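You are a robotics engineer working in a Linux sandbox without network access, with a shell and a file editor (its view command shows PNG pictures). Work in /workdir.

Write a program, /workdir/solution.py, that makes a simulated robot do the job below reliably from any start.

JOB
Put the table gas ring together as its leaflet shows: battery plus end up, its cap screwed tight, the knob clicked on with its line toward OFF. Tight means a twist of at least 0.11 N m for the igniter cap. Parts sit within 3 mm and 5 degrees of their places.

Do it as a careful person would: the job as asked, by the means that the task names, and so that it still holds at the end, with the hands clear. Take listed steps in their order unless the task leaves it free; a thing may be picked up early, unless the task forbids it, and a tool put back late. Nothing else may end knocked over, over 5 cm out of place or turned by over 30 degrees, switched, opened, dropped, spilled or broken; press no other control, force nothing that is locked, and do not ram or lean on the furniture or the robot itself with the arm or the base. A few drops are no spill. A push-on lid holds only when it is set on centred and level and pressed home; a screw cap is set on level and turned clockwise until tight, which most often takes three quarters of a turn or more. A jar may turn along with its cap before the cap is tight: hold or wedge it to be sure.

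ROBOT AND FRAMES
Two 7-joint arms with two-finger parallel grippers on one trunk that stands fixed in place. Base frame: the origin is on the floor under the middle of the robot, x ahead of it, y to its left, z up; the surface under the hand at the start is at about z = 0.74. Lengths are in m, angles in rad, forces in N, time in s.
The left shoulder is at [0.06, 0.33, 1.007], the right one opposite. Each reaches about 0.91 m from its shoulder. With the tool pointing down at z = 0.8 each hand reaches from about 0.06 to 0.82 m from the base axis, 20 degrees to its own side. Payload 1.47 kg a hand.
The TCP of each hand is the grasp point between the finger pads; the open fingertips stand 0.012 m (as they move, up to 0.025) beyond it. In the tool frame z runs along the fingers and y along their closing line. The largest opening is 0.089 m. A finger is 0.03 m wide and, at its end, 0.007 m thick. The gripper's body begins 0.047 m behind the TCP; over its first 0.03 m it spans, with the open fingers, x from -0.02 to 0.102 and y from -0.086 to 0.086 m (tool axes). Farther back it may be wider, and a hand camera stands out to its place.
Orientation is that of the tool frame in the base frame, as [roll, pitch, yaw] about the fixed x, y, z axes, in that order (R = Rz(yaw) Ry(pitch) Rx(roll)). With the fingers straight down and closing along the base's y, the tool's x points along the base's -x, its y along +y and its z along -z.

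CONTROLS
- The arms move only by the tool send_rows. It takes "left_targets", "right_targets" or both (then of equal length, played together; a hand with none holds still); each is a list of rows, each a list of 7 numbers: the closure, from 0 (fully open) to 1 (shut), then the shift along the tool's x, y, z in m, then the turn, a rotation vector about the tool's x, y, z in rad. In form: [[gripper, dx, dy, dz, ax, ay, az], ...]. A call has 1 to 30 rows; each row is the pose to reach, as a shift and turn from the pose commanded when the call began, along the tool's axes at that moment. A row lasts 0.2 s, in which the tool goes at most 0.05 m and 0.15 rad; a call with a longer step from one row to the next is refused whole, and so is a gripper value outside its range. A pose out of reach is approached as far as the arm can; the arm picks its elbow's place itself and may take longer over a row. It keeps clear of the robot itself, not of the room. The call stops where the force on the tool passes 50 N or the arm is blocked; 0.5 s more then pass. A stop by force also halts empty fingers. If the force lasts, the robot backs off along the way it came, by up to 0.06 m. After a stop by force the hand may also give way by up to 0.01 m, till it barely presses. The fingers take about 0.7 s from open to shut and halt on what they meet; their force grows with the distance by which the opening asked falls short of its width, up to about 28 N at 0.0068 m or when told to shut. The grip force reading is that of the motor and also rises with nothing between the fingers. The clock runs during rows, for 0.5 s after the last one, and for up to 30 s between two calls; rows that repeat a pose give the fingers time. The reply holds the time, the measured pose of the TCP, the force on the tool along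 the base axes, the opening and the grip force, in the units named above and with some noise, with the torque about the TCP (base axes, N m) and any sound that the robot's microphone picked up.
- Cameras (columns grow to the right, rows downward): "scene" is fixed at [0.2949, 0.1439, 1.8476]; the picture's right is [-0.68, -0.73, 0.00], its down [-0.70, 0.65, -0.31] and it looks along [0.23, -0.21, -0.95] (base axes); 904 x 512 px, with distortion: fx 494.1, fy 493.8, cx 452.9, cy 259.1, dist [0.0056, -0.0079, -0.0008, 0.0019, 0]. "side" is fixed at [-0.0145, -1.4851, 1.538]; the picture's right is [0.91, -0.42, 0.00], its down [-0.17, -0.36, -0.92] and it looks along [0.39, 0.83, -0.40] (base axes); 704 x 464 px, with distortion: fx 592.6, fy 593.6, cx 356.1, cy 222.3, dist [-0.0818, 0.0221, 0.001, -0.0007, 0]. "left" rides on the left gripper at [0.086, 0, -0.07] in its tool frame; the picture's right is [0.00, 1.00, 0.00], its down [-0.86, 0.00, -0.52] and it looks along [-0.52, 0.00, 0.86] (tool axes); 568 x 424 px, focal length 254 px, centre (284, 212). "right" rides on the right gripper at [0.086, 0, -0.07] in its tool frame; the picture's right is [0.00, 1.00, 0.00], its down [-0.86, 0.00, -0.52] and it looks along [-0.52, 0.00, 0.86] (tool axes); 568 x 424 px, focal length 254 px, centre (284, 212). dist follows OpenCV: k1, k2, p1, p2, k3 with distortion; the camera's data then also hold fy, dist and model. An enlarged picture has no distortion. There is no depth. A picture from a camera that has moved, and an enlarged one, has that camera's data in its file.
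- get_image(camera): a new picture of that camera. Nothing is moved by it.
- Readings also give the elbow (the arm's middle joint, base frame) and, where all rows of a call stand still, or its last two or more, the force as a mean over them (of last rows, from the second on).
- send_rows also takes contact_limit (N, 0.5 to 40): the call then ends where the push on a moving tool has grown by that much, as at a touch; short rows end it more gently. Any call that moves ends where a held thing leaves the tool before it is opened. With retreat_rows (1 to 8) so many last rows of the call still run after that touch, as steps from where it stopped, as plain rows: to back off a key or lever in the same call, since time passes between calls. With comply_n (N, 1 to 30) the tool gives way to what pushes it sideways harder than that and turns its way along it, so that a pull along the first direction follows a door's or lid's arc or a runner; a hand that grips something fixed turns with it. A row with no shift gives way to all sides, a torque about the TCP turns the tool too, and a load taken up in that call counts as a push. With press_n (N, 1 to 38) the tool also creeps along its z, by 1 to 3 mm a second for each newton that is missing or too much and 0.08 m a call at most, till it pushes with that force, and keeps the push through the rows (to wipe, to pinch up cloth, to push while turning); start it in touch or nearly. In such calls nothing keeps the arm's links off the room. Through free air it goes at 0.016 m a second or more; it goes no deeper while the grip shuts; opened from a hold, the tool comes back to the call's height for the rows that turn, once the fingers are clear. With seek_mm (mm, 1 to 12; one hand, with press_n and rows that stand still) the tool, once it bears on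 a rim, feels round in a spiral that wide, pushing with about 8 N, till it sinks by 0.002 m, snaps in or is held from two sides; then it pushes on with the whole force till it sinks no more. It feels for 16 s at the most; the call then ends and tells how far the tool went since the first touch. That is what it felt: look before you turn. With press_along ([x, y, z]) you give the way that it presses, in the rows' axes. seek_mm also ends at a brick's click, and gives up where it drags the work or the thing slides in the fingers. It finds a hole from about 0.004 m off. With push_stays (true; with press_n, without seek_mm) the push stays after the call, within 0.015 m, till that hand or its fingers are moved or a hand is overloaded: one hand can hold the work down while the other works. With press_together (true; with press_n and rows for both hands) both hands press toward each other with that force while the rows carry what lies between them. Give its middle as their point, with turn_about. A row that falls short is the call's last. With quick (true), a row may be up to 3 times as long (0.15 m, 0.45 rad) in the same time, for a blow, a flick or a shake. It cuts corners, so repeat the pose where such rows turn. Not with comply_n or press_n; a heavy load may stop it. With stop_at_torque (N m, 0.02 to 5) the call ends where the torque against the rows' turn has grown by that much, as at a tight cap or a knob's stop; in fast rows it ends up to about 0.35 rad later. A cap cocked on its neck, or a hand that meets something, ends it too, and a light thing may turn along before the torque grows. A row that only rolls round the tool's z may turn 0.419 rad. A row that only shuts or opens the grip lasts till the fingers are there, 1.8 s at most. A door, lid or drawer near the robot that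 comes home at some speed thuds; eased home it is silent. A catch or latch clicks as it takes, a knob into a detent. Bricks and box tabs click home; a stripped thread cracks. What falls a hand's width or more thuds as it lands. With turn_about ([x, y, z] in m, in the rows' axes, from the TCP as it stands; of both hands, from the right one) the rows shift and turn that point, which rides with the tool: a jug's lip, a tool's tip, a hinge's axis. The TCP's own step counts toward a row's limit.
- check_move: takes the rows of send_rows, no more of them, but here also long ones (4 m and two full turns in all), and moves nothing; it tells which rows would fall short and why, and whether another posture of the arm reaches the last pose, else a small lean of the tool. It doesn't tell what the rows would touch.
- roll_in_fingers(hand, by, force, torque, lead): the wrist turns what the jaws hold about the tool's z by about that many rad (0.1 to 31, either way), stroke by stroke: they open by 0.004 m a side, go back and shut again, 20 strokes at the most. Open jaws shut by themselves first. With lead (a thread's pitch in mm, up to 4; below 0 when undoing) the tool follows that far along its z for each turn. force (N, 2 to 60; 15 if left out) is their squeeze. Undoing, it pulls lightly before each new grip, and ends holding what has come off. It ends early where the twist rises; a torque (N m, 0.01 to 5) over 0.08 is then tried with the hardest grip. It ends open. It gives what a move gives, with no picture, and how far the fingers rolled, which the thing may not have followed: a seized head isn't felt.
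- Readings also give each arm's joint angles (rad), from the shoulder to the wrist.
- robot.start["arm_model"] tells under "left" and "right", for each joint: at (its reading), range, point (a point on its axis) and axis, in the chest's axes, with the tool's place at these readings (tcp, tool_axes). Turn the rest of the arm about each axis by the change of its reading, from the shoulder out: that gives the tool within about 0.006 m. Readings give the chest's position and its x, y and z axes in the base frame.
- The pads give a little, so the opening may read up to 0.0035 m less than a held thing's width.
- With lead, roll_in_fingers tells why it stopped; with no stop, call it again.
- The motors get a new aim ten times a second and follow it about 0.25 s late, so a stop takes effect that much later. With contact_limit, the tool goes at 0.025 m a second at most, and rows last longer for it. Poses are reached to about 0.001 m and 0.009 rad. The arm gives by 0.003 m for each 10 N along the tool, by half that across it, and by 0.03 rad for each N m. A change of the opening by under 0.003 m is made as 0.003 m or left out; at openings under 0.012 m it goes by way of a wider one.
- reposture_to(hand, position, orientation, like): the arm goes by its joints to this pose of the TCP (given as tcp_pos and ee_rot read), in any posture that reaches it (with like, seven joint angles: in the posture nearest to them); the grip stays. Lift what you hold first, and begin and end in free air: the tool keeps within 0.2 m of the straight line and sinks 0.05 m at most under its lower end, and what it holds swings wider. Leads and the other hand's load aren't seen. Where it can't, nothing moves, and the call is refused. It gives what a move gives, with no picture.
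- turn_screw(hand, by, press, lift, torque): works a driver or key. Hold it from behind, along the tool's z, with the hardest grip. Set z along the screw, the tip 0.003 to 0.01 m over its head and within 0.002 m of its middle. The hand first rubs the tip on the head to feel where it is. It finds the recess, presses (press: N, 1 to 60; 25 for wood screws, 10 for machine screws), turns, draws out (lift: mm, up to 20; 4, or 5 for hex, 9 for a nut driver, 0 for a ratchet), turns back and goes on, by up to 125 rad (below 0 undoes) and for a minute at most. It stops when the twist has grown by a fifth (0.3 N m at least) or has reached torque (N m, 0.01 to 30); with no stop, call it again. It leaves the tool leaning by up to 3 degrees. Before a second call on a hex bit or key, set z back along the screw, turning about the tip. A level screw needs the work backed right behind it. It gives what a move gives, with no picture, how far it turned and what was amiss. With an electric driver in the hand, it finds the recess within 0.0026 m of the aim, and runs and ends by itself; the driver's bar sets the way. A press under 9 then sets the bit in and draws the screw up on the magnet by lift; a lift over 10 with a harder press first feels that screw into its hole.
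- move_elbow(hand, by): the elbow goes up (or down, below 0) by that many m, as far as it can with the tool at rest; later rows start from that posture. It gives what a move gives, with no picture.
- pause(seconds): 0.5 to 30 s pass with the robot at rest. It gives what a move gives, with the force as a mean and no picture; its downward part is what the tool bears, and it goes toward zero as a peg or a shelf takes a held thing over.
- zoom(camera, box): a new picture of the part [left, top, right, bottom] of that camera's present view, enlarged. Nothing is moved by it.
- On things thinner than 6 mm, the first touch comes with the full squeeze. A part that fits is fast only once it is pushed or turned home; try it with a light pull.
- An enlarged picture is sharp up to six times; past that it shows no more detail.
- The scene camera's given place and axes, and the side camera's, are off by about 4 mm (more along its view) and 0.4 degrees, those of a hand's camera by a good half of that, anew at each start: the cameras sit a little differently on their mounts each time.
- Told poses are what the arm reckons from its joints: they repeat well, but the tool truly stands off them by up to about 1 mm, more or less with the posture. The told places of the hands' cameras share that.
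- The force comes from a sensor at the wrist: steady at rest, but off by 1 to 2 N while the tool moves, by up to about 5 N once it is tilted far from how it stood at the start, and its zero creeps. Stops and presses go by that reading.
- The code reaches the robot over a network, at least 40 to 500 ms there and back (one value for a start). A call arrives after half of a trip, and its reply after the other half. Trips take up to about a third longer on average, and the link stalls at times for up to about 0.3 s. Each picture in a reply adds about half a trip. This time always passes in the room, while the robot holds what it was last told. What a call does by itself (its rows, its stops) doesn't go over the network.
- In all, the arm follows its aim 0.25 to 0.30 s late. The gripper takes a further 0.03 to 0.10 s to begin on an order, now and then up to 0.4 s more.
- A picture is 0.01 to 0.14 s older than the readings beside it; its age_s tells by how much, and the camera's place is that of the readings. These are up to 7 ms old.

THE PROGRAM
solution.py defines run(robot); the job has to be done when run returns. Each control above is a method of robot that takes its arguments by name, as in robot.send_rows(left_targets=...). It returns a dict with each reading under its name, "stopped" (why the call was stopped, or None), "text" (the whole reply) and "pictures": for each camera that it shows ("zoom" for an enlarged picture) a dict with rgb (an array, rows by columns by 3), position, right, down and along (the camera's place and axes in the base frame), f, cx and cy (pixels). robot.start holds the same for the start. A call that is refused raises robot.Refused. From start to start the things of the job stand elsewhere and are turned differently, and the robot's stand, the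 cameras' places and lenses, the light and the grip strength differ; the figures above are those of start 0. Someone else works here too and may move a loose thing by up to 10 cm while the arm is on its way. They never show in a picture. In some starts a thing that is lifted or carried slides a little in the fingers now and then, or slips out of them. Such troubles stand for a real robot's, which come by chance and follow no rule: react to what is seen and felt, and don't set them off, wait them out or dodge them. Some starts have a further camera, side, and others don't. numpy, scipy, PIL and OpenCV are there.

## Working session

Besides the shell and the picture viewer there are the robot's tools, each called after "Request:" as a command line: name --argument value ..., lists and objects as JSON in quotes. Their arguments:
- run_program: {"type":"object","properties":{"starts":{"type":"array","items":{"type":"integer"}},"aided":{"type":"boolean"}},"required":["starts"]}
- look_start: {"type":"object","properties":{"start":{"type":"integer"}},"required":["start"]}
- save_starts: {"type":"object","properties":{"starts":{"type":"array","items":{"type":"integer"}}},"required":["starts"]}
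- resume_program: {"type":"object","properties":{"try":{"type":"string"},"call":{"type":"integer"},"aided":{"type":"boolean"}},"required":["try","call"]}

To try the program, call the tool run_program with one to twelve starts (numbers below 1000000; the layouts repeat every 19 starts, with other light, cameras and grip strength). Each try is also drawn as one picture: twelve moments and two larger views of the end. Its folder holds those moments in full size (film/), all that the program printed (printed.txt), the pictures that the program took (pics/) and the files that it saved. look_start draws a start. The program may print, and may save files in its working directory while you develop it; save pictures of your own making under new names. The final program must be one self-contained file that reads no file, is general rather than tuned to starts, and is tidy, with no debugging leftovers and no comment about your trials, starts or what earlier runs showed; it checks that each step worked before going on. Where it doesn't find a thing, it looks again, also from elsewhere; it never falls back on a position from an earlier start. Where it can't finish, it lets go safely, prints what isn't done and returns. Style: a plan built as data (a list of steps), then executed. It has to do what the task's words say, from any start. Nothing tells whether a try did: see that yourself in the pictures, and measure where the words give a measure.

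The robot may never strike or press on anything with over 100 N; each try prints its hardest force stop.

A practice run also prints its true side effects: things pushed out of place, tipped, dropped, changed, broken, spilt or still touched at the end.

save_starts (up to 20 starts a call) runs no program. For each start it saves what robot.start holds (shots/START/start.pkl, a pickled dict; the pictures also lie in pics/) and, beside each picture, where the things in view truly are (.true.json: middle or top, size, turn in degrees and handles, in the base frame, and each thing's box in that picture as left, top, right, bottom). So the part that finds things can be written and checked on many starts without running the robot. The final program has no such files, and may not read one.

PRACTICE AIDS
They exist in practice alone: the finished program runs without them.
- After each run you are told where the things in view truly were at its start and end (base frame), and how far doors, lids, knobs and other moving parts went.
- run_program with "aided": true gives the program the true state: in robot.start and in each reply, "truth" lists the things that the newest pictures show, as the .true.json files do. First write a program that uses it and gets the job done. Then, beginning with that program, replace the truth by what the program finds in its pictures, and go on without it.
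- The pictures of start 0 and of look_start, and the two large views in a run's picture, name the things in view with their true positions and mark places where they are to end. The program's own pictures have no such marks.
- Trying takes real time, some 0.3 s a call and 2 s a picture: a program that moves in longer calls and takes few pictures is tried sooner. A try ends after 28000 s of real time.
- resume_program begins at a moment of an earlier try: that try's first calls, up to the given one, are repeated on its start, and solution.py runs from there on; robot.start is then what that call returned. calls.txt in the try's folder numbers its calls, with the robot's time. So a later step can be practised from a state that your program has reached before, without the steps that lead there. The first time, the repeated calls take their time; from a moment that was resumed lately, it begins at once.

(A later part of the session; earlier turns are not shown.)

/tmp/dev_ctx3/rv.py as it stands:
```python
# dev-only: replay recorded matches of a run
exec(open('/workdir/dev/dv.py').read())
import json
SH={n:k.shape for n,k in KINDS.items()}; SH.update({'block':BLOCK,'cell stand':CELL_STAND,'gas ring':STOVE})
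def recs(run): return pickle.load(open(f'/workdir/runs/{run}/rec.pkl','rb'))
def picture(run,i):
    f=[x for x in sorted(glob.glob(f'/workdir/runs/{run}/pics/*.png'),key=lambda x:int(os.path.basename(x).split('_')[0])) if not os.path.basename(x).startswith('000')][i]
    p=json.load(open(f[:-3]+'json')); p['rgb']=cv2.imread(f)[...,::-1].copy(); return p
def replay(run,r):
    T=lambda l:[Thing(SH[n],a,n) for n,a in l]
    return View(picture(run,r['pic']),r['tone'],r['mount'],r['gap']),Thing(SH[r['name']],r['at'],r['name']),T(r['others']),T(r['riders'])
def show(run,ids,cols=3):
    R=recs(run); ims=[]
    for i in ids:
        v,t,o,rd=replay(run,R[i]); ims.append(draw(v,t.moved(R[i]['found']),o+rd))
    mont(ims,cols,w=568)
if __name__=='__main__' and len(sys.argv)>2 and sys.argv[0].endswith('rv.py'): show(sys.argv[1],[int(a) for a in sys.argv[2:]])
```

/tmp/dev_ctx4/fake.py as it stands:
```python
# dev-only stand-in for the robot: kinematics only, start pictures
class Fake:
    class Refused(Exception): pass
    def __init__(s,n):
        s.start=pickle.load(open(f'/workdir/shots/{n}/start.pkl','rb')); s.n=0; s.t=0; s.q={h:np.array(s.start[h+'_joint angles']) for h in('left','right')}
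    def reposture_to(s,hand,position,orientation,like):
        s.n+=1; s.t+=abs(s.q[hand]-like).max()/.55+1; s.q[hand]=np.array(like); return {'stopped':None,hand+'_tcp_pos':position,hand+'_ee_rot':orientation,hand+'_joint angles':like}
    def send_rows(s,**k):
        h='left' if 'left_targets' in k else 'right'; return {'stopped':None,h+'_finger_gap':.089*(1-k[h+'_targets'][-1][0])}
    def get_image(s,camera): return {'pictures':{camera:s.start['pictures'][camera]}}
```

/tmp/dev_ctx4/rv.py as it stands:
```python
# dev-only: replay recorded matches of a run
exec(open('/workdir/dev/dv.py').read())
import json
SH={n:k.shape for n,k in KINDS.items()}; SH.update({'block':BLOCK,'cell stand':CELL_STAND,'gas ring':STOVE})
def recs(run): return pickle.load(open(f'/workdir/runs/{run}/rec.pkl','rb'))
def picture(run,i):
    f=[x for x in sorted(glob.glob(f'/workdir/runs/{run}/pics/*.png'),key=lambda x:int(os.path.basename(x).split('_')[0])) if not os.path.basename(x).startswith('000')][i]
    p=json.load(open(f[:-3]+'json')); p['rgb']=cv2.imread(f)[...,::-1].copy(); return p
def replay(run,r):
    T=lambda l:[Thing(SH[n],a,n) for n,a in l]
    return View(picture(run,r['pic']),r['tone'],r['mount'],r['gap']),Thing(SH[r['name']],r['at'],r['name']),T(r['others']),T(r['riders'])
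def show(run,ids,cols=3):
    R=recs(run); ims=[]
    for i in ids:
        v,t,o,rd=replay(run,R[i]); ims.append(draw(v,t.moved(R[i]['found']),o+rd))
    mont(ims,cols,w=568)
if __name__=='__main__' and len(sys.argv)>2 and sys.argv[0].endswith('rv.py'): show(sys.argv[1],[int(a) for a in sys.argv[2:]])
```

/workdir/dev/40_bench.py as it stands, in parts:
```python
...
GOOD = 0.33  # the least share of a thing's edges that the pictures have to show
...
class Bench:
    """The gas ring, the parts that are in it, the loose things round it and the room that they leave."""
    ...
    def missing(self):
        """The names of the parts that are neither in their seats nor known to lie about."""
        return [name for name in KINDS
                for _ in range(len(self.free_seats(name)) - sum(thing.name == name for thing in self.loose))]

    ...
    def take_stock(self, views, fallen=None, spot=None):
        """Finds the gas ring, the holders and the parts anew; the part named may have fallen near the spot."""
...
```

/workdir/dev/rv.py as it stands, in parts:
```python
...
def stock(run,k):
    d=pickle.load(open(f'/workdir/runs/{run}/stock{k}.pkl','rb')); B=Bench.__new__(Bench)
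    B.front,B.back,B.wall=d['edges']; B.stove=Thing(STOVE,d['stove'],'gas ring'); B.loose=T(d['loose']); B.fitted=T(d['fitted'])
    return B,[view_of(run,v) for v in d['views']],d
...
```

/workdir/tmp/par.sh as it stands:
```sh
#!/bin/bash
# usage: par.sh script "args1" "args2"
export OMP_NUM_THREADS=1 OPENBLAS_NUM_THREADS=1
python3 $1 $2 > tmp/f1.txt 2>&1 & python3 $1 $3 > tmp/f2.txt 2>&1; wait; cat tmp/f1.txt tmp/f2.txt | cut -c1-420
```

```bash
cd /workdir && cat dev/50_work.py dev/55_choose.py dev/15_parts.py
```

```text
# ---------------------------------------------------------------- moving about and looking

def pointing_down(yaw, pitch):
    """Tool axes with the fingers down; at yaw 0 the camera is on the robot's side, and pitch leans them away from it."""
    return turn(UP * yaw) @ np.diag([-1.0, 1, -1]) @ turn(-Y_AXIS * pitch)


class Robot:
    """Both arms, and the bench as they know it."""

    def __init__(self, robot):
        readings = dict(robot.start)
        self.robot, self.hands = robot, [Hand(robot, side, readings) for side in ("left", "right")]
        overview = View(robot.start["pictures"]["scene"])
        self.scene_tone = overview.tone
        self.bench = Bench([hand.first_view for hand in self.hands] + [overview])
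        self.rests = {hand: self.resting_place(hand) for hand in self.hands}

    def partner(self, hand):
        return self.hands[hand is self.hands[0]]

    def partner_balls(self, hand, resting=False):
        """Balls that cover the other arm, with room for it to go down with what it holds."""
        other = self.partner(hand)
        centres, radii, _ = arm_balls(other.chain, (self.rests[other][1] if resting else other.joints)[None])
        if other.held and not resting:
            return np.vstack([centres[0], centres[0] - 0.05 * UP]), np.tile(radii, 2)
        return centres[0], radii

    def resting_place(self, hand):
        """A pose and posture out of the other arm's way."""
        places = [(x, hand.chain.side * y, 1.13) for x in (0.3, 0.34, 0.38) for y in (0.45, 0.35, 0.28, 0.22, 0.16)]
        targets = np.array([pose(place, pointing_down(yaw, 0)) for place in places for yaw in (1.2, 2.2, 4.2)])
        joints, cost = stances(hand.chain, targets, np.zeros(len(targets)), self.bench.relief(), self.partner_balls(hand))
        best = np.argmin(cost - 6 * abs(targets[:, 1, 3]) + 3 * targets[:, 0, 3] + 2 * abs(joints[:, 2]))
        return targets[best], joints[best]

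    def way(self, hand, target, joints):
        load, other = gripper_skin(hand.gap), self.partner(hand)
        if hand.held:
            load = np.vstack([load, carry(hand.held.at, skin(hand.held.shape, 8 * MM))])
        relief = self.bench.relief(plus=[other.load] if other.held else [])
        return route(hand.chain, hand.joints, target, joints, load, relief, self.partner_balls(hand))

    def follow(self, hand, way):
        if way is None:
            raise Trouble(f"the {hand.side} hand has no free way")
        for at, posture in way:
            stopped = hand.swing(at, posture)
            if stopped:
                raise Trouble(f"the {hand.side} hand was stopped: {stopped}")

    def go(self, hand, target, joints):
        self.follow(hand, self.way(hand, target, joints))

    def park(self, hand):
        if hand.post != "rest":
            self.go(hand, *self.rests[hand])
            hand.post = "rest"

    def turn_camera(self, hand, point, distances, dislike):
        """Takes the hand to where its camera sees the point, if it can; `dislike` rates the lines of sight."""
        relief, (centres, radii) = self.bench.relief(), self.partner_balls(hand)
        sight = CAMERA[:3, :3] @ unit([0, -0.18, 1])
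        targets = np.array([pose(point - axes @ (sight * distance + CAMERA[:3, 3]), axes) for distance in distances
                            for axes in (pointing_down(yaw, pitch) for yaw in np.arange(0, 6.2, 0.35)
                                         for pitch in (-0.25, 0, 0.3, 0.55, 0.8))])
        lines = point + (carry_all(targets, CAMERA[None, :3, 3]) - point) * np.linspace(0.2, 1, 40)[:, None]
        passing = np.linalg.norm(lines[:, 6:, None] - centres[:len(Chain.BALLS) + 2], axis=3) - radii[:len(Chain.BALLS) + 2]
        in_sight = (relief.headroom(lines, Relief.TIGHT) > 0) & (passing.min(axis=(1, 2)) > 0)
        targets = targets[in_sight & (relief.headroom(carry_all(targets, gripper_skin(hand.gap)), Relief.WIDE) > 0.03)]
        if len(targets):
            joints, cost = stances(hand.chain, targets, np.zeros(len(targets)), relief, (centres, radii))
            cost = cost + dislike(targets[:, :3, :3] @ sight) + 0.25 * abs(joints - hand.joints).max(axis=1)
            for best in np.argsort(cost)[:min(4, np.sum(cost < np.inf))]:
                way = self.way(hand, targets[best], joints[best])
                if way:
                    self.follow(hand, way)
                    return True
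        return False

    def look_round(self, point, radius, phase=0.0):
        """Pictures of a place from four sides."""
        hand, views = self.hands[int(point[1] < 0)], []
        self.park(self.partner(hand))
        for side in phase + np.radians([45, 135, 225, 315]):
            wanted = turn(UP * side) @ unit([1, 0, -1.2])
            if self.turn_camera(hand, point, (0.3, 0.38), lambda rays: 4 * np.linalg.norm(rays - wanted, axis=1)):
                views.append(hand.look(point + radius * np.vstack([np.eye(3), -np.eye(3)])))
        return views

    def survey(self, attempt, fallen=None, spot=None):
        """Looks over the whole table, from other places at each attempt, and round the spot where a part may have fallen."""
        bench, views = self.bench, []
        side_step = (0, 0.04, -0.04)[attempt % 3]
        rounds = [[(0.17, 0.16), (0.42, 0.18), (0.42, 0.45), (0.17, 0.42)], [(0.17, 0.68), (0.45, 0.7), (0.42, 0.92), (0.17, 0.92)]]
        for hand, spots in zip(self.hands, rounds):
            self.park(self.partner(hand))
            for ahead, aside in spots:
                point = np.array([bench.front + ahead + side_step, bench.wall - aside - side_step, TABLE_Z])
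                if self.turn_camera(hand, point, (0.4,), lambda rays: 3 * (1 + rays[:, 2])):
                    hand.open_to(WIDEST)
                    views.append(hand.look())
        if fallen:
            views += self.look_round(np.r_[spot[:2], TABLE_Z + 0.06], 0.15, 0.6 * attempt)
        views.append(View(self.robot.get_image(camera="scene")["pictures"]["scene"], self.scene_tone))
        bench.take_stock(views, fallen, spot)


# ---------------------------------------------------------------- choosing hands, grips and resting places

Goal = namedtuple("Goal", "poses entry seated final")  # where a part is to go: all the poses that would do
Access = namedtuple("Access", "cost tool joints rise")
Leg = namedtuple("Leg", "cost hand part grip take goal")
NO_ACCESS, NO_LEG = Access(np.inf, None, None, 0), Leg(np.inf, None, None, None, None, None)
APPROACH, RELEASE = 0.014, 0.009  # how much wider than a part the fingers stand as they come to it and leave it


def top_of(thing):
    return carry(thing.at, thing.shape.points)[:, 2].max()


class Chooser(Robot):
    """Works out how a part gets from where it is to where it belongs."""

    def access(self, hand, tools, gap, rise, relief, travel=0.0, lean=1.1):
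        """The best of these tool poses for the hand to come down to."""
        cost = tilt_cost(tools, lean)
        tools, cost = tools[cost < np.inf], cost[cost < np.inf]
        if len(tools):
            cost = cost + fit_cost(tools, gap, relief)
            tools, cost = tools[cost < np.inf], cost[cost < np.inf]
        if not len(tools):
            return NO_ACCESS
        joints, stance_cost = stances(hand.chain, tools, np.full(len(tools), rise), relief, self.partner_balls(hand, True))
        cost = cost + stance_cost + travel * abs(joints - hand.joints).max(axis=1)
        best = cost.argmin()
        return Access(cost[best], tools[best], joints[best], rise)

    def legs(self, part, goals, relief):
        """For each goal, the best way to take the part there in one grip; the goals have the same side up."""
        kind, best = KINDS[part.name], [NO_LEG] * len(goals)
        sources = variants(kind, part.at)
        rise = max(0.045, TABLE_Z + 0.115 - top_of(part))
        for grip in grips(kind, [sources[0][2, :3], goals[0].poses[0][2, :3]], goals[0].seated):
            for hand in self.hands:
                take = self.access(hand, sources @ grip.tool, grip.width + APPROACH, rise, relief, 0.03)
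                for k, goal in enumerate(goals):
                    cost = grip.cost + take.cost
                    if cost < best[k].cost:
                        cost += self.access(hand, goal.poses @ grip.tool, grip.width + RELEASE, goal.entry + 0.035, relief).cost
                    if cost < best[k].cost:
                        best[k] = Leg(cost, hand, part, grip, take, goal)
        return best

    def seats(self, name):
        """The goals at which such a part is still lacking."""
        kind = KINDS[name]
        return [Goal(variants(kind, at), kind.entry * MM, True, True) for at in self.bench.free_seats(name)]

    def free_spots(self, radius, relief, count):
        """Bare places on the table, the roomiest and handiest first."""
        grid = Relief.GRID
        bare = (relief.maps[Relief.TIGHT] < TABLE_Z + 2 * MM) & self.bench.on_top(grid, 0.02)
        room = cv2.distanceTransform(bare.astype(np.uint8), cv2.DIST_L2, 5) * grid.cell - radius
        merit = np.where(room > 0.01, 3 * np.minimum(room, 0.06) - np.hypot(grid.x[:, None] - 0.45, 0.5 * grid.y), -np.inf)
        spots = []
        while len(spots) < count and merit.max() > -np.inf:
            i, j = np.unravel_index(merit.argmax(), merit.shape)
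            spots.append(np.array([grid.x[i], grid.y[j], TABLE_Z]))
            merit[np.hypot(grid.x[:, None] - grid.x[i], grid.y - grid.y[j]) < 0.1] = -np.inf
        return spots

    def way_stations(self, part, relief):
        """Places where the part can be set down to be gripped anew, in groups that have the same side up."""
        kind, ups = KINDS[part.name], [UP]
        if part.name == "pot support":
            yield [seat._replace(final=False) for seat in self.seats(part.name)
                   if np.linalg.norm(seat.poses[0][:3, 3] - part.at[:3, 3]) > 0.02]
            ups = []
        spots = self.free_spots(kind.shape.radius, relief, 4)
        for up in ups + [up for up in kind.ups if abs(up[2]) < 0.9]:
            rests = rests_of(kind.shape, [up], [1 if kind.round and up[2] == 1 else 8])
            yield [Goal(variants(kind, shifted(rest, spot))[:None if up[2] == 1 else 1], 0.0, False, False)
                   for spot in spots[:max(2, 4 // len(rests))] for rest in rests]

    def detour(self, part, seat, relief, stops):
        """The first leg, at the cost of all, of a way to the seat with so many stops."""
        if stops == 0:
            return self.legs(part, [seat], relief)[0]
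        best = NO_LEG
        for stations in self.way_stations(part, relief):
            for leg in sorted(self.legs(part, stations, relief) if stations else [], key=lambda leg: leg.cost):
                if leg.cost + 3 * (stops - 1) < best.cost:
                    cost = leg.cost + self.detour(part.moved(leg.goal.poses[0]), seat, relief, stops - 1).cost
                    best = min(best, leg._replace(cost=cost), key=lambda leg: leg.cost)
            if best.cost < np.inf or stops == 1:
                break
        return best

    def choose(self, name):
        """The next leg for a part of this name: to the seat that is hardest to reach, by way of stations if need be."""
        parts, seats = [thing for thing in self.bench.loose if thing.name == name], self.seats(name)
        if not parts:
            raise Trouble(f"the {name} is not in sight")
        reliefs = [self.bench.relief(part) for part in parts]
        options = zip(*(self.legs(part, seats, relief) for part, relief in zip(parts, reliefs)))
        seat, leg = max(zip(seats, (min(legs, key=lambda leg: leg.cost) for legs in options)), key=lambda pair: pair[1].cost)
        for stops in (1, 2):
            if leg.cost == np.inf:
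                leg = min((self.detour(part, seat, relief, stops) for part, relief in zip(parts, reliefs)), key=lambda leg: leg.cost)
        if leg.cost == np.inf:
            raise Trouble(f"no hand can take the {name} to its place")
        return leg


# ---------------------------------------------------------------- the kit (sizes in mm)

PLATE_Z, SOCKET_TOP, SOCKET_RING = 55, 73, 101
TUBE_AT, SHAFT_AT = (52, -134), (-52, -134)
SOCKETS = [pose(axes=turn(UP * np.radians(a))) @ pose((SOCKET_RING * MM, 0, PLATE_Z * MM)) for a in (45, 135, 225, 315)]


def socket(at, length, width, height, paint):
    """Four chamfered walls round a pot support's foot."""
    walls = [(7.35, length / 2, width), (4.35, width / 2, 14.7)] * 2
    return [placed(plate([(i, 0), (o, 0), (o, height), (i + 1.5, height), (i, height - 1.5)], span, paint),
                   at @ pose(axes=turn(UP * k * np.pi / 2))) for k, (i, o, span) in enumerate(walls)]


STOVE = Shape(
    box((-95.8, 95.8), (-160.8, 100.8), (0, PLATE_Z), RED, STEEL),
    lathe([(0, 55), (23.5, 55), (23.5, 56.5), (22, 58), (0, 58)], STEEL),
    lathe([(0, 58), (9.9, 58), (9.9, 74), (8, 77), (0, 77)], BRASS, sides=24),
    lathe([(7.6, 55), (11.45, 55), (11.45, 86), (10.1, 88), (9.3, 88), (7.6, 85.5)], BLACK, TUBE_AT, 24),
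    lathe([(0, 55), (8, 55), (8, 56.2), (0, 56.2)], BLACK, SHAFT_AT, 24),
    lathe([(0, 56.2), (4, 56.2), (4, 67.2), (3, 69), (0, 69)], BRASS, SHAFT_AT, 16),
    *[wall for at in SOCKETS for wall in socket(at, 22.6, 16.6, SOCKET_TOP - PLATE_Z, BLACK)])
BODY = Shape(lathe([(12, 0), (20.9, 0), (20.9, 19.6), (29, 19.6), (29, 29.8), (16.9, 29.8), (16.9, 34.8), (15.4, 36.8),
                    (0, 36.8), (0, 20), (10.5, 20), (10.5, 2)],
                   [STEEL, SHINY, SHINY, SHINY, STEEL, STEEL, STEEL, STEEL, STEEL, ANY, ANY, STEEL]))
FLAME_RING = Shape(lathe([(18.9, 0), (29, 0), (29, 15), (18.9, 15), (17.5, 13.5), (17.5, 1.5)], BRASS))
BURNER_CAP = Shape(lathe([(8.4, 0), (15.6, 0), (17, 1.6), (17, 6), (28.5, 6), (28.5, 13.5), (26.6, 15), (10, 15),
                          (8.4, 13.2)], BLACK))
CROWN = Shape(lathe([(0, 0), (7, 0), (7.9, 1), (7.9, 10.1), (13.4, 10.1), (13.4, 19), (10.3, 22), (0, 22)], BRASS,
                    sides=32))
SUPPORT = Shape(plate([(-6, 0), (6, 0), (7, 1), (7, 72), (1, 80), (-7, 80), (-7, 1)], 8, BLACK),
                plate([(-7, 56.5), (-7, 80), (-59, 80), (-59.8, 78), (-59.8, 71.5)], 8, BLACK))
PAN = Shape(lathe([(24.3, 0), (77, 0), (80, 17), (76.8, 17), (73.9, 2.8), (54, 2.8), (54, 5.5), (52.2, 7.7), (51.1, 7.7),
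                   (51.1, 2.8), (24.3, 2.8)], STEEL, sides=56))
SHIELD = Shape(lathe([(54.7, 0), (58, 0), (58, 40), (54.7, 40)], SHINY, sides=56))
BATTERY = Shape(lathe([(0, 0), (7.1, 0), (7.1, 34.3), (7.1, 48.4), (2.8, 48.4), (2.8, 49.9), (0, 49.9)],
                      [STEEL, BLUE, BRASS, STEEL, STEEL, STEEL, STEEL], sides=24))
IGNITER_CAP = Shape(lathe([(12, 0), (15.2, 0), (15.2, 35.6), (12.9, 37.5), (8.5, 37.5), (8.5, 40.6), (0, 40.6), (0, 32),
                           (12, 32)], [BLACK] * 4 + [BRASS] * 2 + [BLACK] * 3, sides=32))
KNOB = Shape(lathe([(4.3, 0), (18.8, 0), (18.8, 13), (0, 13), (0, 12), (4.3, 12)], BLACK),
             loft([(-17.6, -6, 13), (17.6, -6, 13), (17.6, 6, 13), (-17.6, 6, 13)],
                  [(-17.4, -5.8, 26.8), (17.4, -5.8, 26.8), (17.4, 5.8, 26.8), (-17.4, 5.8, 26.8)], BLACK),
             box((3.1, 16.1), (-1.35, 1.35), (26.8, 27.6), WHITE))
CELL_STAND = Shape(box((-22, 22), (-25, 25), (0, 4.6), SHINY), lathe([(8, 4.6), (14, 4.6), (14, 20), (8, 20)], SHINY))
SLOTS = np.array([pose((23 * MM, y * MM, 9.5 * MM)) for y in (78, 26, -26, -78)])
BLOCK = Shape(box((-44.5, 44.5), (-105, 105), (0, 9.5), WOOD),
              *[wall for at in SLOTS for wall in socket(at, 22.6, 16.6, 18, WOOD)])
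```

```bash
cd /workdir && cp -r dev /tmp/dev_ctx5 && cat dev/log.py dev/rv.py tmp/a.py dev/fake.py; ls runs/018 runs/018/* | head -60
```

```text
# ======== dev logging
import pickle,time,traceback
np.set_printoptions(precision=3,suppress=True,linewidth=200)
LOG=open('log.txt','a'); STATE={'n':0,'t':0}
def say(*a): print(f"[{STATE['t']:.0f}]",*a,file=LOG,flush=True)
def tw(a,b): t=twist_between(a,b); return np.r_[t[:3]*1000,np.degrees(t[3:])].round(1)
class Spy:
    def __init__(s,r): s.r=r; s.start=r.start; s.Refused=r.Refused; s.pics=[]
    def __getattr__(s,name):
        def f(**k):
            try: r=getattr(s.r,name)(**k)
            except s.r.Refused as e: say('REFUSED',name,e,{a:np.round(b,3).tolist() for a,b in k.items() if a in('position','orientation','like')},'from',STATE.get(k.get('hand'))); raise
            STATE['n']+=1; STATE['t']=r.get('time',STATE['t'])
            h=k.get('hand') or ('left' if 'left_targets' in k else 'right' if 'right_targets' in k else None)
            if h:
                STATE[h]=(r[h+'_tcp_pos'],r[h+'_ee_rot'],r[h+'_joint angles'])
                o={a:b for a,b in k.items() if a not in('hand','position','orientation','like','press_along') and 'targets' not in a}
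                snd=[l for l in r['text'].split('\n') if 'sound' in l.lower() or 'heard' in l.lower() or 'note' in l.lower()]
                say(f"  #{STATE['n']} {name[:4]} {h[0]}",np.round(np.array(r[h+'_tcp_pos'])*1000,1),'F',np.round(r[h+'_wrist_force'],1),'g',round(r[h+'_finger_gap']*1000,1),o or '',(r['stopped'] or '').replace('the force on the tool changed by as much as was asked','TOUCH').replace('; the commanded pose is now the measured one','')[:200],*snd)
                if name in('roll_in_fingers',) or 'seek_mm' in k: say('     TEXT',[l for l in r['text'].split('\n') if not l.startswith(('left_','right_','chest'))])
            else: s.pics.append(0); STATE['pic']=len(s.pics)-1; STATE['truth']=r.get('truth')
            return r
        return f
REC=[]
NAME={'brass flame ring':'flame ring','black burner cap':'black cap','small brass crown':'crown','wind shield ring':'wind shield','gas knob':'knob','table gas ring':'gas ring'}
def true_error(th):
    T=[t for t in STATE.get('truth') or [] if NAME.get(t['name'],t['name'])==th.name]
    if not T: return ''
    t=min(T,key=lambda t:np.linalg.norm(t['centre']-th.middle)); return f"ERR {((th.middle-t['centre'])*1000).round(1)} tilt {t.get('tilt')}/{np.degrees(np.arccos(th.at[2,2].clip(-1,1))):.1f}"
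def dump(): pickle.dump(REC,open('rec.pkl','wb'))
_match=match; QUIET=[True]
_View=View.__init__
def vinit(s,picture,*a):
    _View(s,picture,*a); s.pic=STATE.get('pic'); s.args=a
View.__init__=vinit
PP=lambda l:[(t.name,t.at,None if t.name else round(2*t.shape.points[0,1].__abs__(),3)) for t in l]
def VV(views): return [dict(pic=v.pic,tone=v.tone,mount=v.mount,gap=v.gap,eye=v.eye.copy()) for v in views]
def match(thing,views,others,spread,frame=None,riders=()):
    f=_match(thing,views,others,spread,frame,riders)
    if thing.name and not QUIET[0]:
        REC.append(dict(views=VV(views),name=thing.name,at=thing.at,others=PP(others),riders=PP(riders),spread=spread,frame=frame,found=f.thing.at,score=f.score,truth=STATE.get('truth')))
        if f.seen>20 or len(views)>1: say(f'     see{len(REC)-1}x{len(views)}',thing.name,round(f.score,2),int(f.seen),'moved',tw(thing.at,f.thing.at),true_error(f.thing) or (f.thing.middle*1000).round(1))
    return f
_stock=Bench.take_stock
def take_stock(s,views,fallen=None,spot=None):
    STATE['stock']=STATE.get('stock',0)+1
    pickle.dump(dict(views=VV(views),fallen=fallen,spot=spot,stove=s.stove.at,loose=PP(s.loose),fitted=PP(s.fitted),edges=(s.front,s.back,s.wall),truth=STATE.get('truth')),open(f"stock{STATE['stock']}.pkl",'wb'))
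    QUIET[0]=True; t=time.time(); _stock(s,views,fallen,spot); QUIET[0]=False
    say('STOCK missing',s.missing(),round(time.time()-t),'s fitted',len(s.fitted),'; '.join(f"{t.name[:7]} {(t.middle*1000).round().astype(int).tolist()} {t.at[2,2]:.2f}" for t in s.loose))
    pickle.dump((s.stove.at,[(t.name,t.at) for t in s.loose],s.clutter,[(t.name,t.at) for t in s.fitted]),open(f"bench{STATE['stock']}.pkl",'wb'))
Bench.take_stock=take_stock
_choose=Chooser.choose
def choose(s,name):
    t=time.time(); l=_choose(s,name); say('LEG',name,l.hand.side,round(l.cost,1),'tilt',int(np.degrees(np.arccos(-l.take.tool[2,2].clip(-1,1)))),'w',l.grip.width,'final' if l.goal.final else 'station',(l.goal.poses[0][:3,3]*1000).round(),round(time.time()-t),'s'); return l
Chooser.choose=choose
_lower=Handler.lower
def lower(s,*a):
    v=_lower(s,*a); say('     lacking',round(v*1000,1)); return v
Handler.lower=lower
_lies=lies_at
def lies_at(part,at):
    r=_lies(part,at)
    if not QUIET[0]: say('     LIES',part.name,r,tw(at,part.at))
    return r
_T=Trouble.__init__
def tinit(s,*a): Exception.__init__(s,*a); say('TROUBLE',*a)
Trouble.__init__=tinit
_run=run
def run(robot):
    pickle.dump(robot.start,open('start.pkl','wb'))
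    try: _run(Spy(robot))
    finally: dump()
# dev-only: replay recorded matches and surveys of a run
exec(open('/workdir/dev/dv.py').read())
import json
SH={n:k.shape for n,k in KINDS.items()}; SH.update({'block':BLOCK,'cell stand':CELL_STAND,'gas ring':STOVE})
def recs(run): return pickle.load(open(f'/workdir/runs/{run}/rec.pkl','rb'))
def files(run): return [x for x in sorted(glob.glob(f'/workdir/runs/{run}/pics/*.png'),key=lambda x:int(os.path.basename(x).split('_')[0])) if not os.path.basename(x).startswith('000')]
def picture(run,i):
    f=files(run)[i]; p=json.load(open(f[:-3]+'json')); p['rgb']=cv2.imread(f)[...,::-1].copy(); return p
def T(l): return [Thing(SH[n] if n else gripper(abs(g)),a,n) for n,a,g in l]
def view_of(run,d):
    v=View(picture(run,d['pic']),d['tone'],d['mount'],d['gap']); v.eye=d['eye']; return v
def replay(run,r): return [view_of(run,d) for d in r['views']],Thing(SH[r['name']],r['at'],r['name']),T(r['others']),T(r['riders'])
def show(run,ids,cols=3,plain=False):
    R=recs(run); ims=[]
    for i in ids:
        vs,t,o,rd=replay(run,R[i]); ims+=[rgb_of(v) if plain else draw(v,t.moved(R[i]['found']),o+rd) for v in vs[:3]]
    mont(ims,min(cols,len(ims)),w=568)
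def stock(run,k):
    d=pickle.load(open(f'/workdir/runs/{run}/stock{k}.pkl','rb')); B=Bench.__new__(Bench)
    B.front,B.back,B.wall=d['edges']; B.stove=Thing(STOVE,d['stove'],'gas ring'); B.loose=T(d['loose']); B.fitted=T(d['fitted'])
    return B,[view_of(run,v) for v in d['views']],d
if __name__=='__main__' and len(sys.argv)>2 and sys.argv[0].endswith('rv.py'): show(sys.argv[1],[int(a) for a in sys.argv[2:] if a!='-p'],plain='-p' in sys.argv)
exec(open('dev/rv.py').read())
NAME={'brass flame ring':'flame ring','black burner cap':'black cap','small brass crown':'crown','wind shield ring':'wind shield','gas knob':'knob','table gas ring':'gas ring'}
_admit=Bench.admit
def admit(s,found,least=GOOD):
    n=len(s.loose); _admit(s,found,least)
    for t in s.loose[n:]: t.score=next(e.score for e in found if e.thing is t)
Bench.admit=admit
for a in sys.argv[1:]:
    run,k=a.split(':'); B,views,d=stock(run,k); t0=time.time(); B.take_stock(views,d['fallen'],d['spot'])
    print(a,d['fallen'],f'{time.time()-t0:.0f}s missing',B.missing(),len(B.fitted),'; '.join(f"{t.name[:7]} {(t.middle*1000).round().astype(int).tolist()} {t.at[2,2]:.1f} s{getattr(t,'score',0):.2f}" for t in B.loose if t.name in('pot support','block',d['fallen'])))
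# dev-only: kinematic stand-in for the robot; vision is replaced by the truth
exec(open('/workdir/dev/sv.py').read())
class Fake:
    class Refused(Exception): pass
    def __init__(s,n):
        s.start=pickle.load(open(f'/workdir/shots/{n}/start.pkl','rb')); s.t=0; s.q={h:np.array(s.start[h+'_joint angles']) for h in('left','right')}; s.gap={h:.0888 for h in s.q}; s.width=0; s.worst=1
    def state(s,h):
        ch=s.F.hands[h=='right'].chain; T=ch.forward(s.q[h][None])[0][0]
        c,r,_=arm_balls(ch,s.q[h][None]); g=s.wall+.048*ramp(s.front-c[0,:,0]-r,.04,.08)-c[0,:,1]-r; s.worst=min(s.worst,g.min())
        if g.min()<.018 and (not s.notes or 'ball' not in s.notes[-1]): s.notes.append(f'(ball{g.argmin()} {g.min():.3f} {sys._getframe(1).f_code.co_name[:4]})')
        return {'stopped':None,'text':'snap','fingers rolled':12,h+'_tcp_pos':T[:3,3],h+'_ee_rot':Rotation.from_matrix(T[:3,:3]).as_euler('xyz'),h+'_joint angles':s.q[h],h+'_finger_gap':s.gap[h]}
    def reposture_to(s,hand,position,orientation,like):
        s.t+=abs(s.q[hand]-like).max()/.55+1; s.q[hand]=np.array(like); return s.state(hand)
    def send_rows(s,**k):
        h='left' if 'left_targets' in k else 'right'; H=s.F.hands[h=='right']; rows=k[h+'_targets']; s.t+=.2*len(rows)+.7
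        for r in rows:
            q,ok=H.chain.solve(s.q[h][None],(H.aim@pose(r[1:4],turn(r[4:])))[None],6); s.q[h]=q[0]
        if not ok[0] or H.chain.slack(q)[0]<0: s.notes.append('ROWSHORT')
        s.gap[h]=s.width if rows[-1][0]==1 else .089*(1-rows[-1][0]); return s.state(h)
    def roll_in_fingers(s,hand,**k): return {**s.state(hand),'stopped':'torque asked for'}
    def get_image(s,camera): return {'pictures':{camera:s.start['pictures'][camera]}}
Hand.look=lambda s,*a:None
Bench.review=lambda *a:None
Bench.take_stock=lambda *a:None
Bench.register=lambda *a:False
Handler.measure_held=lambda s,hand,target:target
def _confirm(s,hand,part): s.bench.loose.remove(part); s.bench.fitted.append(part)
Handler.confirm=_confirm
_shut=Handler.shut_on
def shut_on(s,hand,part,grip): s.robot.width=grip.width; _shut(s,hand,part,grip)
Handler.shut_on=shut_on
_choose=Chooser.choose
def choose(s,name):
    l=_choose(s,name); s.robot.notes.append(f"{name.split()[-1][:4]}{'' if l.goal.final else '*'}:{l.hand.side[0]}{l.cost:.1f}/{int(np.degrees(np.arccos(-l.take.tool[2,2].clip(-1,1))))}"); return l
Chooser.choose=choose
_follow=Robot.follow
def follow(s,hand,way):
    if way and hand.held:
        z=max(at[2,3] for at,_ in way)
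        if z>1.0: s.robot.notes.append(f'(high {z:.2f})')
    _follow(s,hand,way)
Robot.follow=follow
_rw=roundabout_way
def roundabout_way(*a):
    t=time.time(); w=_rw(*a); NOTES.extend(['(rrt failed)']*(w is None)); return w
NOTES=[]
_turn=Robot.turn_camera
def turn_camera(s,hand,*a):
    r=_turn(s,hand,*a)
    if not r: s.robot.notes.append(f'(nocam {hand.side[0]})')
    return r
Robot.turn_camera=turn_camera
_at0,_,_clutter0,_=pickle.load(open('/workdir/runs/016_start0/bench1.pkl','rb'))
def setup(n):
    r=Fake(n); NOTES.clear(); r.notes=NOTES; F=r.F=Fitter(r); B=F.bench; S=stove(n); r.front,r.wall=S[0]-.261,S[1]+.42
    B.stove=B.stove.moved(pose([S[0]-.011,S[1]+.03,.74])); B.loose=[t for t in truths(n) if t.name!='gas ring']
    sup=[t for t in B.loose if t.name=='pot support']
    if not any(t.name=='block' for t in B.loose) and len(sup)==4:
        ax=turn(UP*heading(sup[0].at[:3,0])); B.loose.append(Thing(BLOCK,pose(np.mean([t.at[:3,3] for t in sup],0)-ax@(.023,0,.0095),ax),'block'))
    d=np.round((B.stove.at[:2,3]-_at0[:2,3])/.002).astype(int); c=_clutter0.copy(); c[Relief.GRID.x<.15]=0
    B.clutter=np.roll(c,d,(0,1)); B.clutter[Relief.GRID.x<r.front]=0; B.clutter[np.ix_(Relief.GRID.x < 0.15, abs(Relief.GRID.y) < 0.42)] = 0.28
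    return r,F
def play(r,F,plan=PLAN):
    for step in plan:
        try:
            if not F.is_done(step): step.action(F,step.part)
        except Trouble as e:
            r.notes.append(f'!!{step.part}: {e}')
            return
if __name__=='__main__' and sys.argv[0].endswith('fake.py'):
    for n in map(int,sys.argv[1:]):
        t0=time.time(); r,F=setup(n)
        try: F.survey(0); play(r,F); F.clear_off()
        except Trouble as e: r.notes.append(f'!!!{e}')
        print(n,f'{time.time()-t0:.0f}s t{r.t:.0f} wall{F.bench.wall-r.wall:.3f} room{r.worst:.3f}',' '.join(r.notes),flush=True)ls: cannot access 'runs/018': No such file or directory
ls: cannot access 'runs/018/*': No such file or directory
```

```bash
cd /workdir && cat dev/32_hand.py dev/22_survey.py
```

```text
# ---------------------------------------------------------------- one arm and its gripper

class Trouble(Exception):
    """Something didn't come out as it should."""


class Refusal(Trouble):
    """An arm won't make a move."""


class Hand:
    def __init__(self, robot, side, readings):
        self.robot, self.side, self.readings = robot, side, readings
        self.chain = Chain(readings["arm_model"][side], pose(readings["chest position"], np.transpose(readings["chest axes"])))
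        self.aim, self.closure = self.measured(), 1 - self.gap / WIDEST
        self.post = None  # "rest" or "watch" while the hand stands at such a place
        self.held, self.held_gap = None, 0.0  # the part between the fingers, placed in the tool's frame
        self.first_view = View(readings["pictures"][side], None, CAMERA, self.gap)
        self.mount, self.tone = mount_of(self.first_view), self.first_view.tone

    def reading(self, name):
        return np.array(self.readings[f"{self.side}_{name}"])

    @property
    def joints(self):
        return self.reading("joint angles")

    @property
    def gap(self):
        return float(self.reading("finger_gap"))

    @property
    def gripper(self):
        return Thing(gripper(round(self.gap, 3)), self.measured())

    @property
    def load(self):
        """The held part, in the base frame."""
        return self.held.moved(self.measured() @ self.held.at)

    def measured(self):
        return pose(self.reading("tcp_pos"), Rotation.from_euler("xyz", self.reading("ee_rot")).as_matrix())

    def call(self, control, target=None, **arguments):
        """Runs a control that should end at `target`; tells why it stopped early, if it did."""
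        try:
            reply = getattr(self.robot, control)(**arguments)
        except self.robot.Refused as refusal:
            raise Refusal(f"the {self.side} arm refused: {refusal}") from None
        self.readings.update(reply)
        self.aim = self.measured() if reply["stopped"] or target is None else target
        self.post = None
        if self.held and (self.gap < 0.4 * self.held_gap or "left the tool" in (reply["stopped"] or "")):
            name, self.held = self.held.name, None
            raise Trouble(f"the {name} slipped out of the fingers")
        return reply["stopped"]

    def glide(self, target, pace=0.015, rest=0, **options):
        """Moves the tool along a straight line, by `pace` a row, and stays there for `rest` rows."""
        step = inverse(self.aim) @ target
        twist = np.r_[step[:3, 3], turn_vector(step[:3, :3])]
        count = int(np.clip(np.ceil(max(np.linalg.norm(twist[:3]) / pace, np.linalg.norm(twist[3:]) / 0.08)), 1, 30 - rest))
        rows = [[float(self.closure), *(twist * min(k / count, 1)).tolist()] for k in range(1, count + rest + 1)]
        return self.call("send_rows", target, **{f"{self.side}_targets": rows}, **options)

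    def rise(self, height, **options):
        stopped = self.glide(shifted(self.aim, UP * height), **options)
        if np.linalg.norm(self.measured()[:3, 3] - self.aim[:3, 3]) > 2 * MM:
            self.aim = self.measured()
        return stopped

    def open_to(self, gap):
        closure = float(np.clip(1 - gap / WIDEST, 0, 1))
        if closure != self.closure:
            self.closure = closure
            self.glide(self.aim)

    def roll(self, angle, torque, lead):
        """Turns what is between the fingers, stroke by stroke, until that twist is reached."""
        stopped = self.call("roll_in_fingers", hand=self.side, by=angle, force=20, torque=torque, lead=lead)
        self.closure = 1 - self.gap / WIDEST
        return stopped

    def swing(self, target, joints):
        """Goes by the joints to a pose, in the posture given; in two halves if the arm finds no way in one."""
        try:
            return self.call("reposture_to", target, hand=self.side, position=target[:3, 3].tolist(), like=joints.tolist(),
                             orientation=Rotation.from_matrix(target[:3, :3]).as_euler("xyz").tolist())
        except Refusal:
            if abs(joints - self.joints).max() < 0.3:
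                raise
        halfway = (self.joints + joints) / 2
        return self.swing(self.chain.forward(halfway[None])[0][0], halfway) or self.swing(target, joints)

    def look(self, points=None):
        """A new picture: the whole view, or an enlarged one that frames these points."""
        if points is None:
            return View(self.robot.get_image(camera=self.side)["pictures"][self.side], self.tone, self.mount, self.gap)
        lens, local = self.first_view, carry(inverse(self.aim @ self.mount), points)
        pixels = np.clip(lens.f * local[:, :2] / np.maximum(local[:, 2:], 0.01) + lens.centre, 0, lens.size)
        low, high = pixels.min(axis=0), pixels.max(axis=0)
        half = lens.size / 2 * np.clip(((high - low + 36) / lens.size).max(), 1 / 5, 0.95)
        middle = np.clip((low + high) / 2, half, lens.size - half)
        reply = self.robot.zoom(camera=self.side, box=np.r_[middle - half, middle + half].tolist())
        return View(reply["pictures"]["zoom"], self.tone, self.mount, self.gap)


# ---------------------------------------------------------------- searching the table

class Grid:
    """Square cells, by default over the part of the room that the arms can reach; rows run along x."""

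    def __init__(self, cell, low=(0.1, -0.85), high=(1.05, 0.75)):
        self.cell, self.low = cell, np.array(low)
        self.shape = tuple(np.ceil((high - self.low) / cell).astype(int))
        self.x, self.y = (self.low[k] + cell * np.arange(self.shape[k]) for k in (0, 1))

    def index(self, points):
        cells = ((points[..., :2] - self.low) / self.cell + 0.5).astype(int)
        return np.clip(cells[..., 0], 0, self.shape[0] - 1), np.clip(cells[..., 1], 0, self.shape[1] - 1)

    def heights(self, things):
        """How far these things reach above the table on each cell."""
        heights = np.zeros(self.shape, np.float32)
        for thing in things:
            points = carry(thing.at, skin(thing.shape, 2 * MM))
            np.maximum.at(heights, self.index(points), (points[:, 2] - TABLE_Z).astype(np.float32))
        return heights


@lru_cache(maxsize=256)
def skin(shape, spacing):
    """Points all over the shape and along its edges, about `spacing` apart."""
    points = np.vstack([shape.along_creases(spacing), shape.scatter(int(shape.area.sum() / spacing ** 2))[0]])
    return points[np.unique(np.round(points / (0.4 * spacing)), axis=0, return_index=True)[1]]


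@lru_cache(maxsize=None)
def probes(shape):
    """Points just inside the shape, the ways they face and their paints; and points round it that are empty."""
    dense, face = shape.scatter(8000)
    rarity = np.bincount(shape.paint[face])[shape.paint[face]] ** -0.7
    chosen = np.searchsorted(np.cumsum(rarity), (np.arange(150) + 0.5) / 150 * rarity.sum())
    points, normal, paint = dense[chosen], shape.normal[face[chosen]], shape.paint[face[chosen]]
    gap = np.clip(0.15 * shape.radius, 6 * MM, 15 * MM)
    halo = points + normal * gap
    free = cKDTree(dense).query(halo)[0] > 0.75 * gap
    return points - normal * MM, normal, paint, halo[free], paint[free]


def distinct(shape, scored_poses, count):
    """The best poses that differ from each other, three to a place at most."""
    chosen = []
    for _, at in sorted(scored_poses, key=lambda entry: -entry[0])[:400]:
        turns = [np.linalg.norm(twist_between(at, other)[3:]) for other in chosen
                 if np.linalg.norm(carry(at, shape.middle) - carry(other, shape.middle)) < 0.02]
        if len(turns) < 3 and min(turns, default=1) > 0.6:
            chosen.append(at)
            if len(chosen) == count:
                break
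    return chosen


class Survey:
    """Pictures from several places, laid over each other at any height above the table."""

    def __init__(self, views, known, grid, see_over=False):
        self.views, self.known, self.grid = views, known, grid
        self.covers = [view.cover(known, see_over) for view in views]
        self.cache = {}

    def overlay(self, paint, height):
        """For each cell: how many pictures show it, and its mean and least likeness to the paint in them."""
        count, total, least = np.zeros((3, *self.grid.shape), np.float32) + np.float32([0, 0, 1])[:, None, None]
        for view, cover in zip(self.views, self.covers):
            origin = np.r_[self.grid.low, TABLE_Z + height] - view.eye[:3, 3]
            if origin[2] > -0.05:
                continue
            lens = np.array([[view.f, 0, view.centre[0]], [0, view.f, view.centre[1]], [0, 0, 1]])
            warp = lens @ view.eye[:3, :3].T @ np.c_[Y_AXIS * self.grid.cell, X_AXIS * self.grid.cell, origin]
            hidden, likeness = (cv2.warpPerspective(image, warp, self.grid.shape[::-1], borderValue=1, flags=mode | cv2.WARP_INVERSE_MAP)
                                for image, mode in ((cover, cv2.INTER_NEAREST), (view.paints[paint], cv2.INTER_LINEAR)))
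            shown = hidden < height
            count += shown
            total += likeness * shown
            least = np.minimum(least, likeness + ~shown)
        return count, total / (count + 0.3), least * (count > 0)

    def sweep(self, shape, rest):
        """For each cell: how well the pictures agree with the shape lying there as in `rest`."""
        inside, normal, inside_paint, halo, halo_paint = probes(shape)
        inside, halo, pad = carry(rest, inside), carry(rest, halo), int(2 * shape.radius / self.grid.cell) + 8
        seen = (normal @ rest[2, :3] > -0.5) & (inside_paint != ANY)
        beside = (cKDTree(carry(rest, shape.scatter(3000)[0])[:, :2]).query(halo[:, :2])[0] > 4 * MM) & (halo_paint != ANY)
        halo[:, 2] = np.maximum(halo[:, 2], 0)
        score = np.zeros(self.grid.shape, np.float32)
        for points, paints, gain in ((inside[seen], inside_paint[seen], 1), (halo[beside], halo_paint[beside], -1)):
            for (i, j, level), paint in zip(np.round(points / self.grid.cell).astype(int), paints):
                if (paint, level, pad) not in self.cache:
                    self.cache[paint, level, pad] = np.pad(self.overlay(paint, level * self.grid.cell)[1], pad)
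                score += self.cache[paint, level, pad][pad + i:, pad + j:][:score.shape[0], :score.shape[1]] * (gain / len(points))
        return score

    def candidates(self, shape, rests, count, inside=True):
        """The likeliest poses of the shape, best first, within the cells marked `inside`."""
        found = []
        for rest in rests:
            score = self.sweep(shape, rest) * inside
            rows, columns = np.nonzero((score == cv2.dilate(score, np.ones((9, 9)))) & (score > 0.05))
            found += [(score[i, j], shifted(rest, (self.grid.x[i], self.grid.y[j], TABLE_Z))) for i, j in zip(rows, columns)]
        self.cache.clear()
        return distinct(shape, found, count)

    def landings(self, shape, attitudes, count):
        """The likeliest poses of a shape that has come down on the known things in about one of these attitudes."""
        body, _, body_paint, halo, halo_paint = probes(shape)
        creases = shape.along_creases(MM)
        creases = creases[np.linspace(0, len(creases) - 1, 70).astype(int)]
        groups = [(body[::2], body_paint[::2], 1), (halo[::3], halo_paint[::3], -1), (creases, EDGE, 1.5), (halo[1::3], EDGE, -1)]
        points = np.vstack([group[0] for group in groups]) - shape.middle
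        gains = np.concatenate([[gain / len(spots)] * len(spots) for spots, _, gain in groups]).astype(np.float32)
        paints, layer = np.unique(np.concatenate([np.broadcast_to(paint, len(spots)) for spots, paint, _ in groups]),
                                  return_inverse=True)
        cell, (rows, columns) = self.grid.cell, self.grid.shape
        pad, levels = int((shape.radius + 0.015) / cell) + 1, int(0.2 / cell)
        volume = np.array([[self.overlay(paint, level * cell)[1] for level in range(levels)] for paint in paints])
        volume = np.pad(volume, ((0, 0), (pad, 2 * pad), (0, 0), (0, 0)))
        ground = cv2.erode(self.grid.heights(self.known), np.ones((2, 2), np.uint8)).ravel()
        cells = np.arange(rows * columns, dtype=np.int32).reshape(rows, columns)[pad:-pad, pad:-pad].ravel()

        def landed(axes):
            turned = points @ axes.T
            i, j, k = np.round(turned / cell).astype(np.int32).T
            solid = (i * columns + j)[gains > 0]
            lift = (ground[cells + solid[:, None]] - turned[gains > 0, 2:].astype(np.float32)).max(axis=0)
            offsets = ((layer * volume.shape[1] + pad + k) * rows + i) * columns + j
            score = gains @ volume.take(offsets[:, None] + cells + np.round(lift / cell).astype(np.int32) * rows * columns, mode="clip")
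            best = score.argmax()
            middle = self.grid.x[cells[best] // columns], self.grid.y[cells[best] % columns], TABLE_Z + lift[best]
            return score[best], pose(middle - axes @ shape.middle, axes)

        found = [landed(axes) for axes in attitudes]
        found += [landed(turn(0.1 * nudge[:3]) @ at[:3, :3]) for at in distinct(shape, found, count) for nudge in SCATTER[:30]]
        return distinct(shape, found, count)

    def table_edges(self):
        """The x of the table's front and back edges and the y of its left end."""
        count, likeness, _ = self.overlay(TABLE, 0)
        bare = cv2.morphologyEx((likeness > 0.3).astype(np.uint8), cv2.MORPH_OPEN, np.ones((3, 3), np.uint8))
        columns, rows = bare[:, bare.sum(axis=0) * self.grid.cell > 0.15], bare[bare.sum(axis=1) * self.grid.cell > 0.2]
        return (np.percentile(self.grid.x[columns.argmax(axis=0)], 40),
                np.percentile(self.grid.x[-1 - columns[::-1].argmax(axis=0)], 80),
                np.percentile(self.grid.y[-1 - rows[:, ::-1].argmax(axis=1)], 75))

    def clutter(self, inside):
        """How high things that aren't known may stand on each cell: as high as no picture sees the table past them."""
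        count, _, least = self.overlay(SHINY, 0.003)
        foot = (count >= 2) & (least > 0.5) & inside
        heights, unbroken = foot * np.float32(0.015), foot.copy()
        for height in np.arange(0.015, 0.28, 0.01):
            count, _, least = self.overlay(SHINY, height)
            unbroken &= (least > 0.5) | (count == 0)
            heights[unbroken | (foot & (count >= 4) & (least > 0.5))] = height + 0.01
        heights = cv2.morphologyEx(cv2.medianBlur(heights, 3), cv2.MORPH_CLOSE, np.ones((11, 11), np.uint8))
        return cv2.morphologyEx(heights, cv2.MORPH_OPEN, np.ones((3, 3), np.uint8))


def rests_of(shape, ups, yaws, floor=0.0):
    """Poses over the origin in which the shape lies with one of `ups` pointing up; `yaws` tells in how many headings."""
    result = []
    for up, count in zip(ups, yaws):
        axes = Rotation.align_vectors([UP], [up])[0].as_matrix()
        for yaw in np.arange(count) * 2 * np.pi / count:
            turned = turn(UP * yaw) @ axes
            middle = turned @ shape.middle
            result.append(pose((-middle[0], -middle[1], floor - (shape.points @ turned[2]).min()), turned))
    return result


def attitudes_of(kind):
    """Turns of a part that come near any in which it may lie."""
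    if not kind.round:
        return Rotation.random(1200, random_state=0).as_matrix()
    tilts = np.linspace(0, np.arccos(min(up[2] for up in kind.ups)), 600)
    return [turn(tilt * np.array([np.cos(2.4 * k), np.sin(2.4 * k), 0])) for k, tilt in enumerate(tilts)]


def on_table(shift, yaw):
    """The spread of something that lies flat: so far sideways and so much about the vertical."""
    return np.array([shift, shift, 0.3 * MM, 0.002, 0.002, yaw])
```

```bash
cd /workdir && ls runs | tr '\n' ' '; ls runs/018_start27 | tr '\n' ' '; cat > tmp/a2.py <<'EOF'
exec(open('dev/rv.py').read())
_admit=Bench.admit
def admit(s,found,least=GOOD):
    n=len(s.loose); _admit(s,found,least)
    for t in s.loose[n:]: t.e=next(e for e in found if e.thing is t)
Bench.admit=admit
for a in sys.argv[1:]:
    run,k=a.split(':'); B,views,d=stock(run,k); t0=time.time(); B.take_stock(views,d['fallen'],d['spot'])
    print(a,d['fallen'],f'{time.time()-t0:.0f}s missing',B.missing(),len(B.fitted),'; '.join(f"{t.name[:7]} {t.e.score:.2f}/{t.e.seen:.0f}" for t in B.loose if hasattr(t,'e')),flush=True)
EOF
tmp/par.sh tmp/a2.py "018_start21:1 018_start23:1 018_start30:1" "018_start35:1 018_start27:1 018_start33:1"
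```

```text
002_start0 003_start0 004_start0 005_start5 006_start5 007_start8 008_start0 008_start11 008_start13 008_start16 008_start2 008_start4 009_start2 009_start4 010_start0 010_start2 011_start0 011_start4 012_start0 013_start4 014_start2 014_start4 015_start2 016_start0 016_start2 017_start2 018_start21 018_start23 018_start27 018_start30 018_start33 018_start35 bench1.pkl bench2.pkl bench3.pkl bench4.pkl bench5.pkl calls.txt film film.png log.txt pics printed.txt rec.pkl solution.py start.pkl stock1.pkl stock2.pkl stock3.pkl stock4.pkl stock5.pkl 018_start21:1 None 19s missing [] 0 black c 0.78/369; flame r 0.73/550; burner  0.62/460; knob 0.59/288; crown 0.58/210; igniter 0.56/326; drip pa 0.55/883; battery 0.49/159; wind sh 0.48/722; pot sup 0.46/336; pot sup 0.46/284; pot sup 0.43/352; pot sup 0.42/399
018_start23:1 None 20s missing [] 0 flame r 0.76/476; black c 0.61/510; drip pa 0.60/816; knob 0.59/339; burner  0.53/453; wind sh 0.51/744; igniter 0.47/252; battery 0.46/192; crown 0.45/179; pot sup 0.44/425; pot sup 0.43/263; pot sup 0.43/434; pot sup 0.43/398
018_start30:1 None 17s missing [] 0 flame r 0.81/352; igniter 0.78/221; black c 0.71/402; knob 0.68/201; crown 0.68/185; battery 0.61/164; drip pa 0.59/869; wind sh 0.55/792; burner  0.52/379; pot sup 0.52/445; pot sup 0.49/465; pot sup 0.43/381; pot sup 0.42/251
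018_start35:1 None 18s missing [] 0 flame r 0.71/535; crown 0.68/202; knob 0.64/144; burner  0.63/156; black c 0.55/297; drip pa 0.53/915; battery 0.46/123; igniter 0.44/194; wind sh 0.44/622; pot sup 0.53/312; pot sup 0.51/422; pot sup 0.49/427; pot sup 0.45/327
018_start27:1 None 18s missing [] 0 flame r 0.75/571; black c 0.67/340; drip pa 0.63/731; crown 0.62/172; knob 0.62/237; burner  0.59/312; igniter 0.58/263; battery 0.55/213; wind sh 0.49/800; pot sup 0.56/286; pot sup 0.51/339; pot sup 0.43/311; pot sup 0.41/289
018_start33:1 None 18s missing [] 0 flame r 0.83/352; black c 0.73/525; igniter 0.70/271; knob 0.70/346; crown 0.70/178; drip pa 0.67/859; burner  0.62/480; battery 0.61/200; wind sh 0.51/632; pot sup 0.51/463; pot sup 0.50/501; pot sup 0.48/341; pot sup 0.41/260
```

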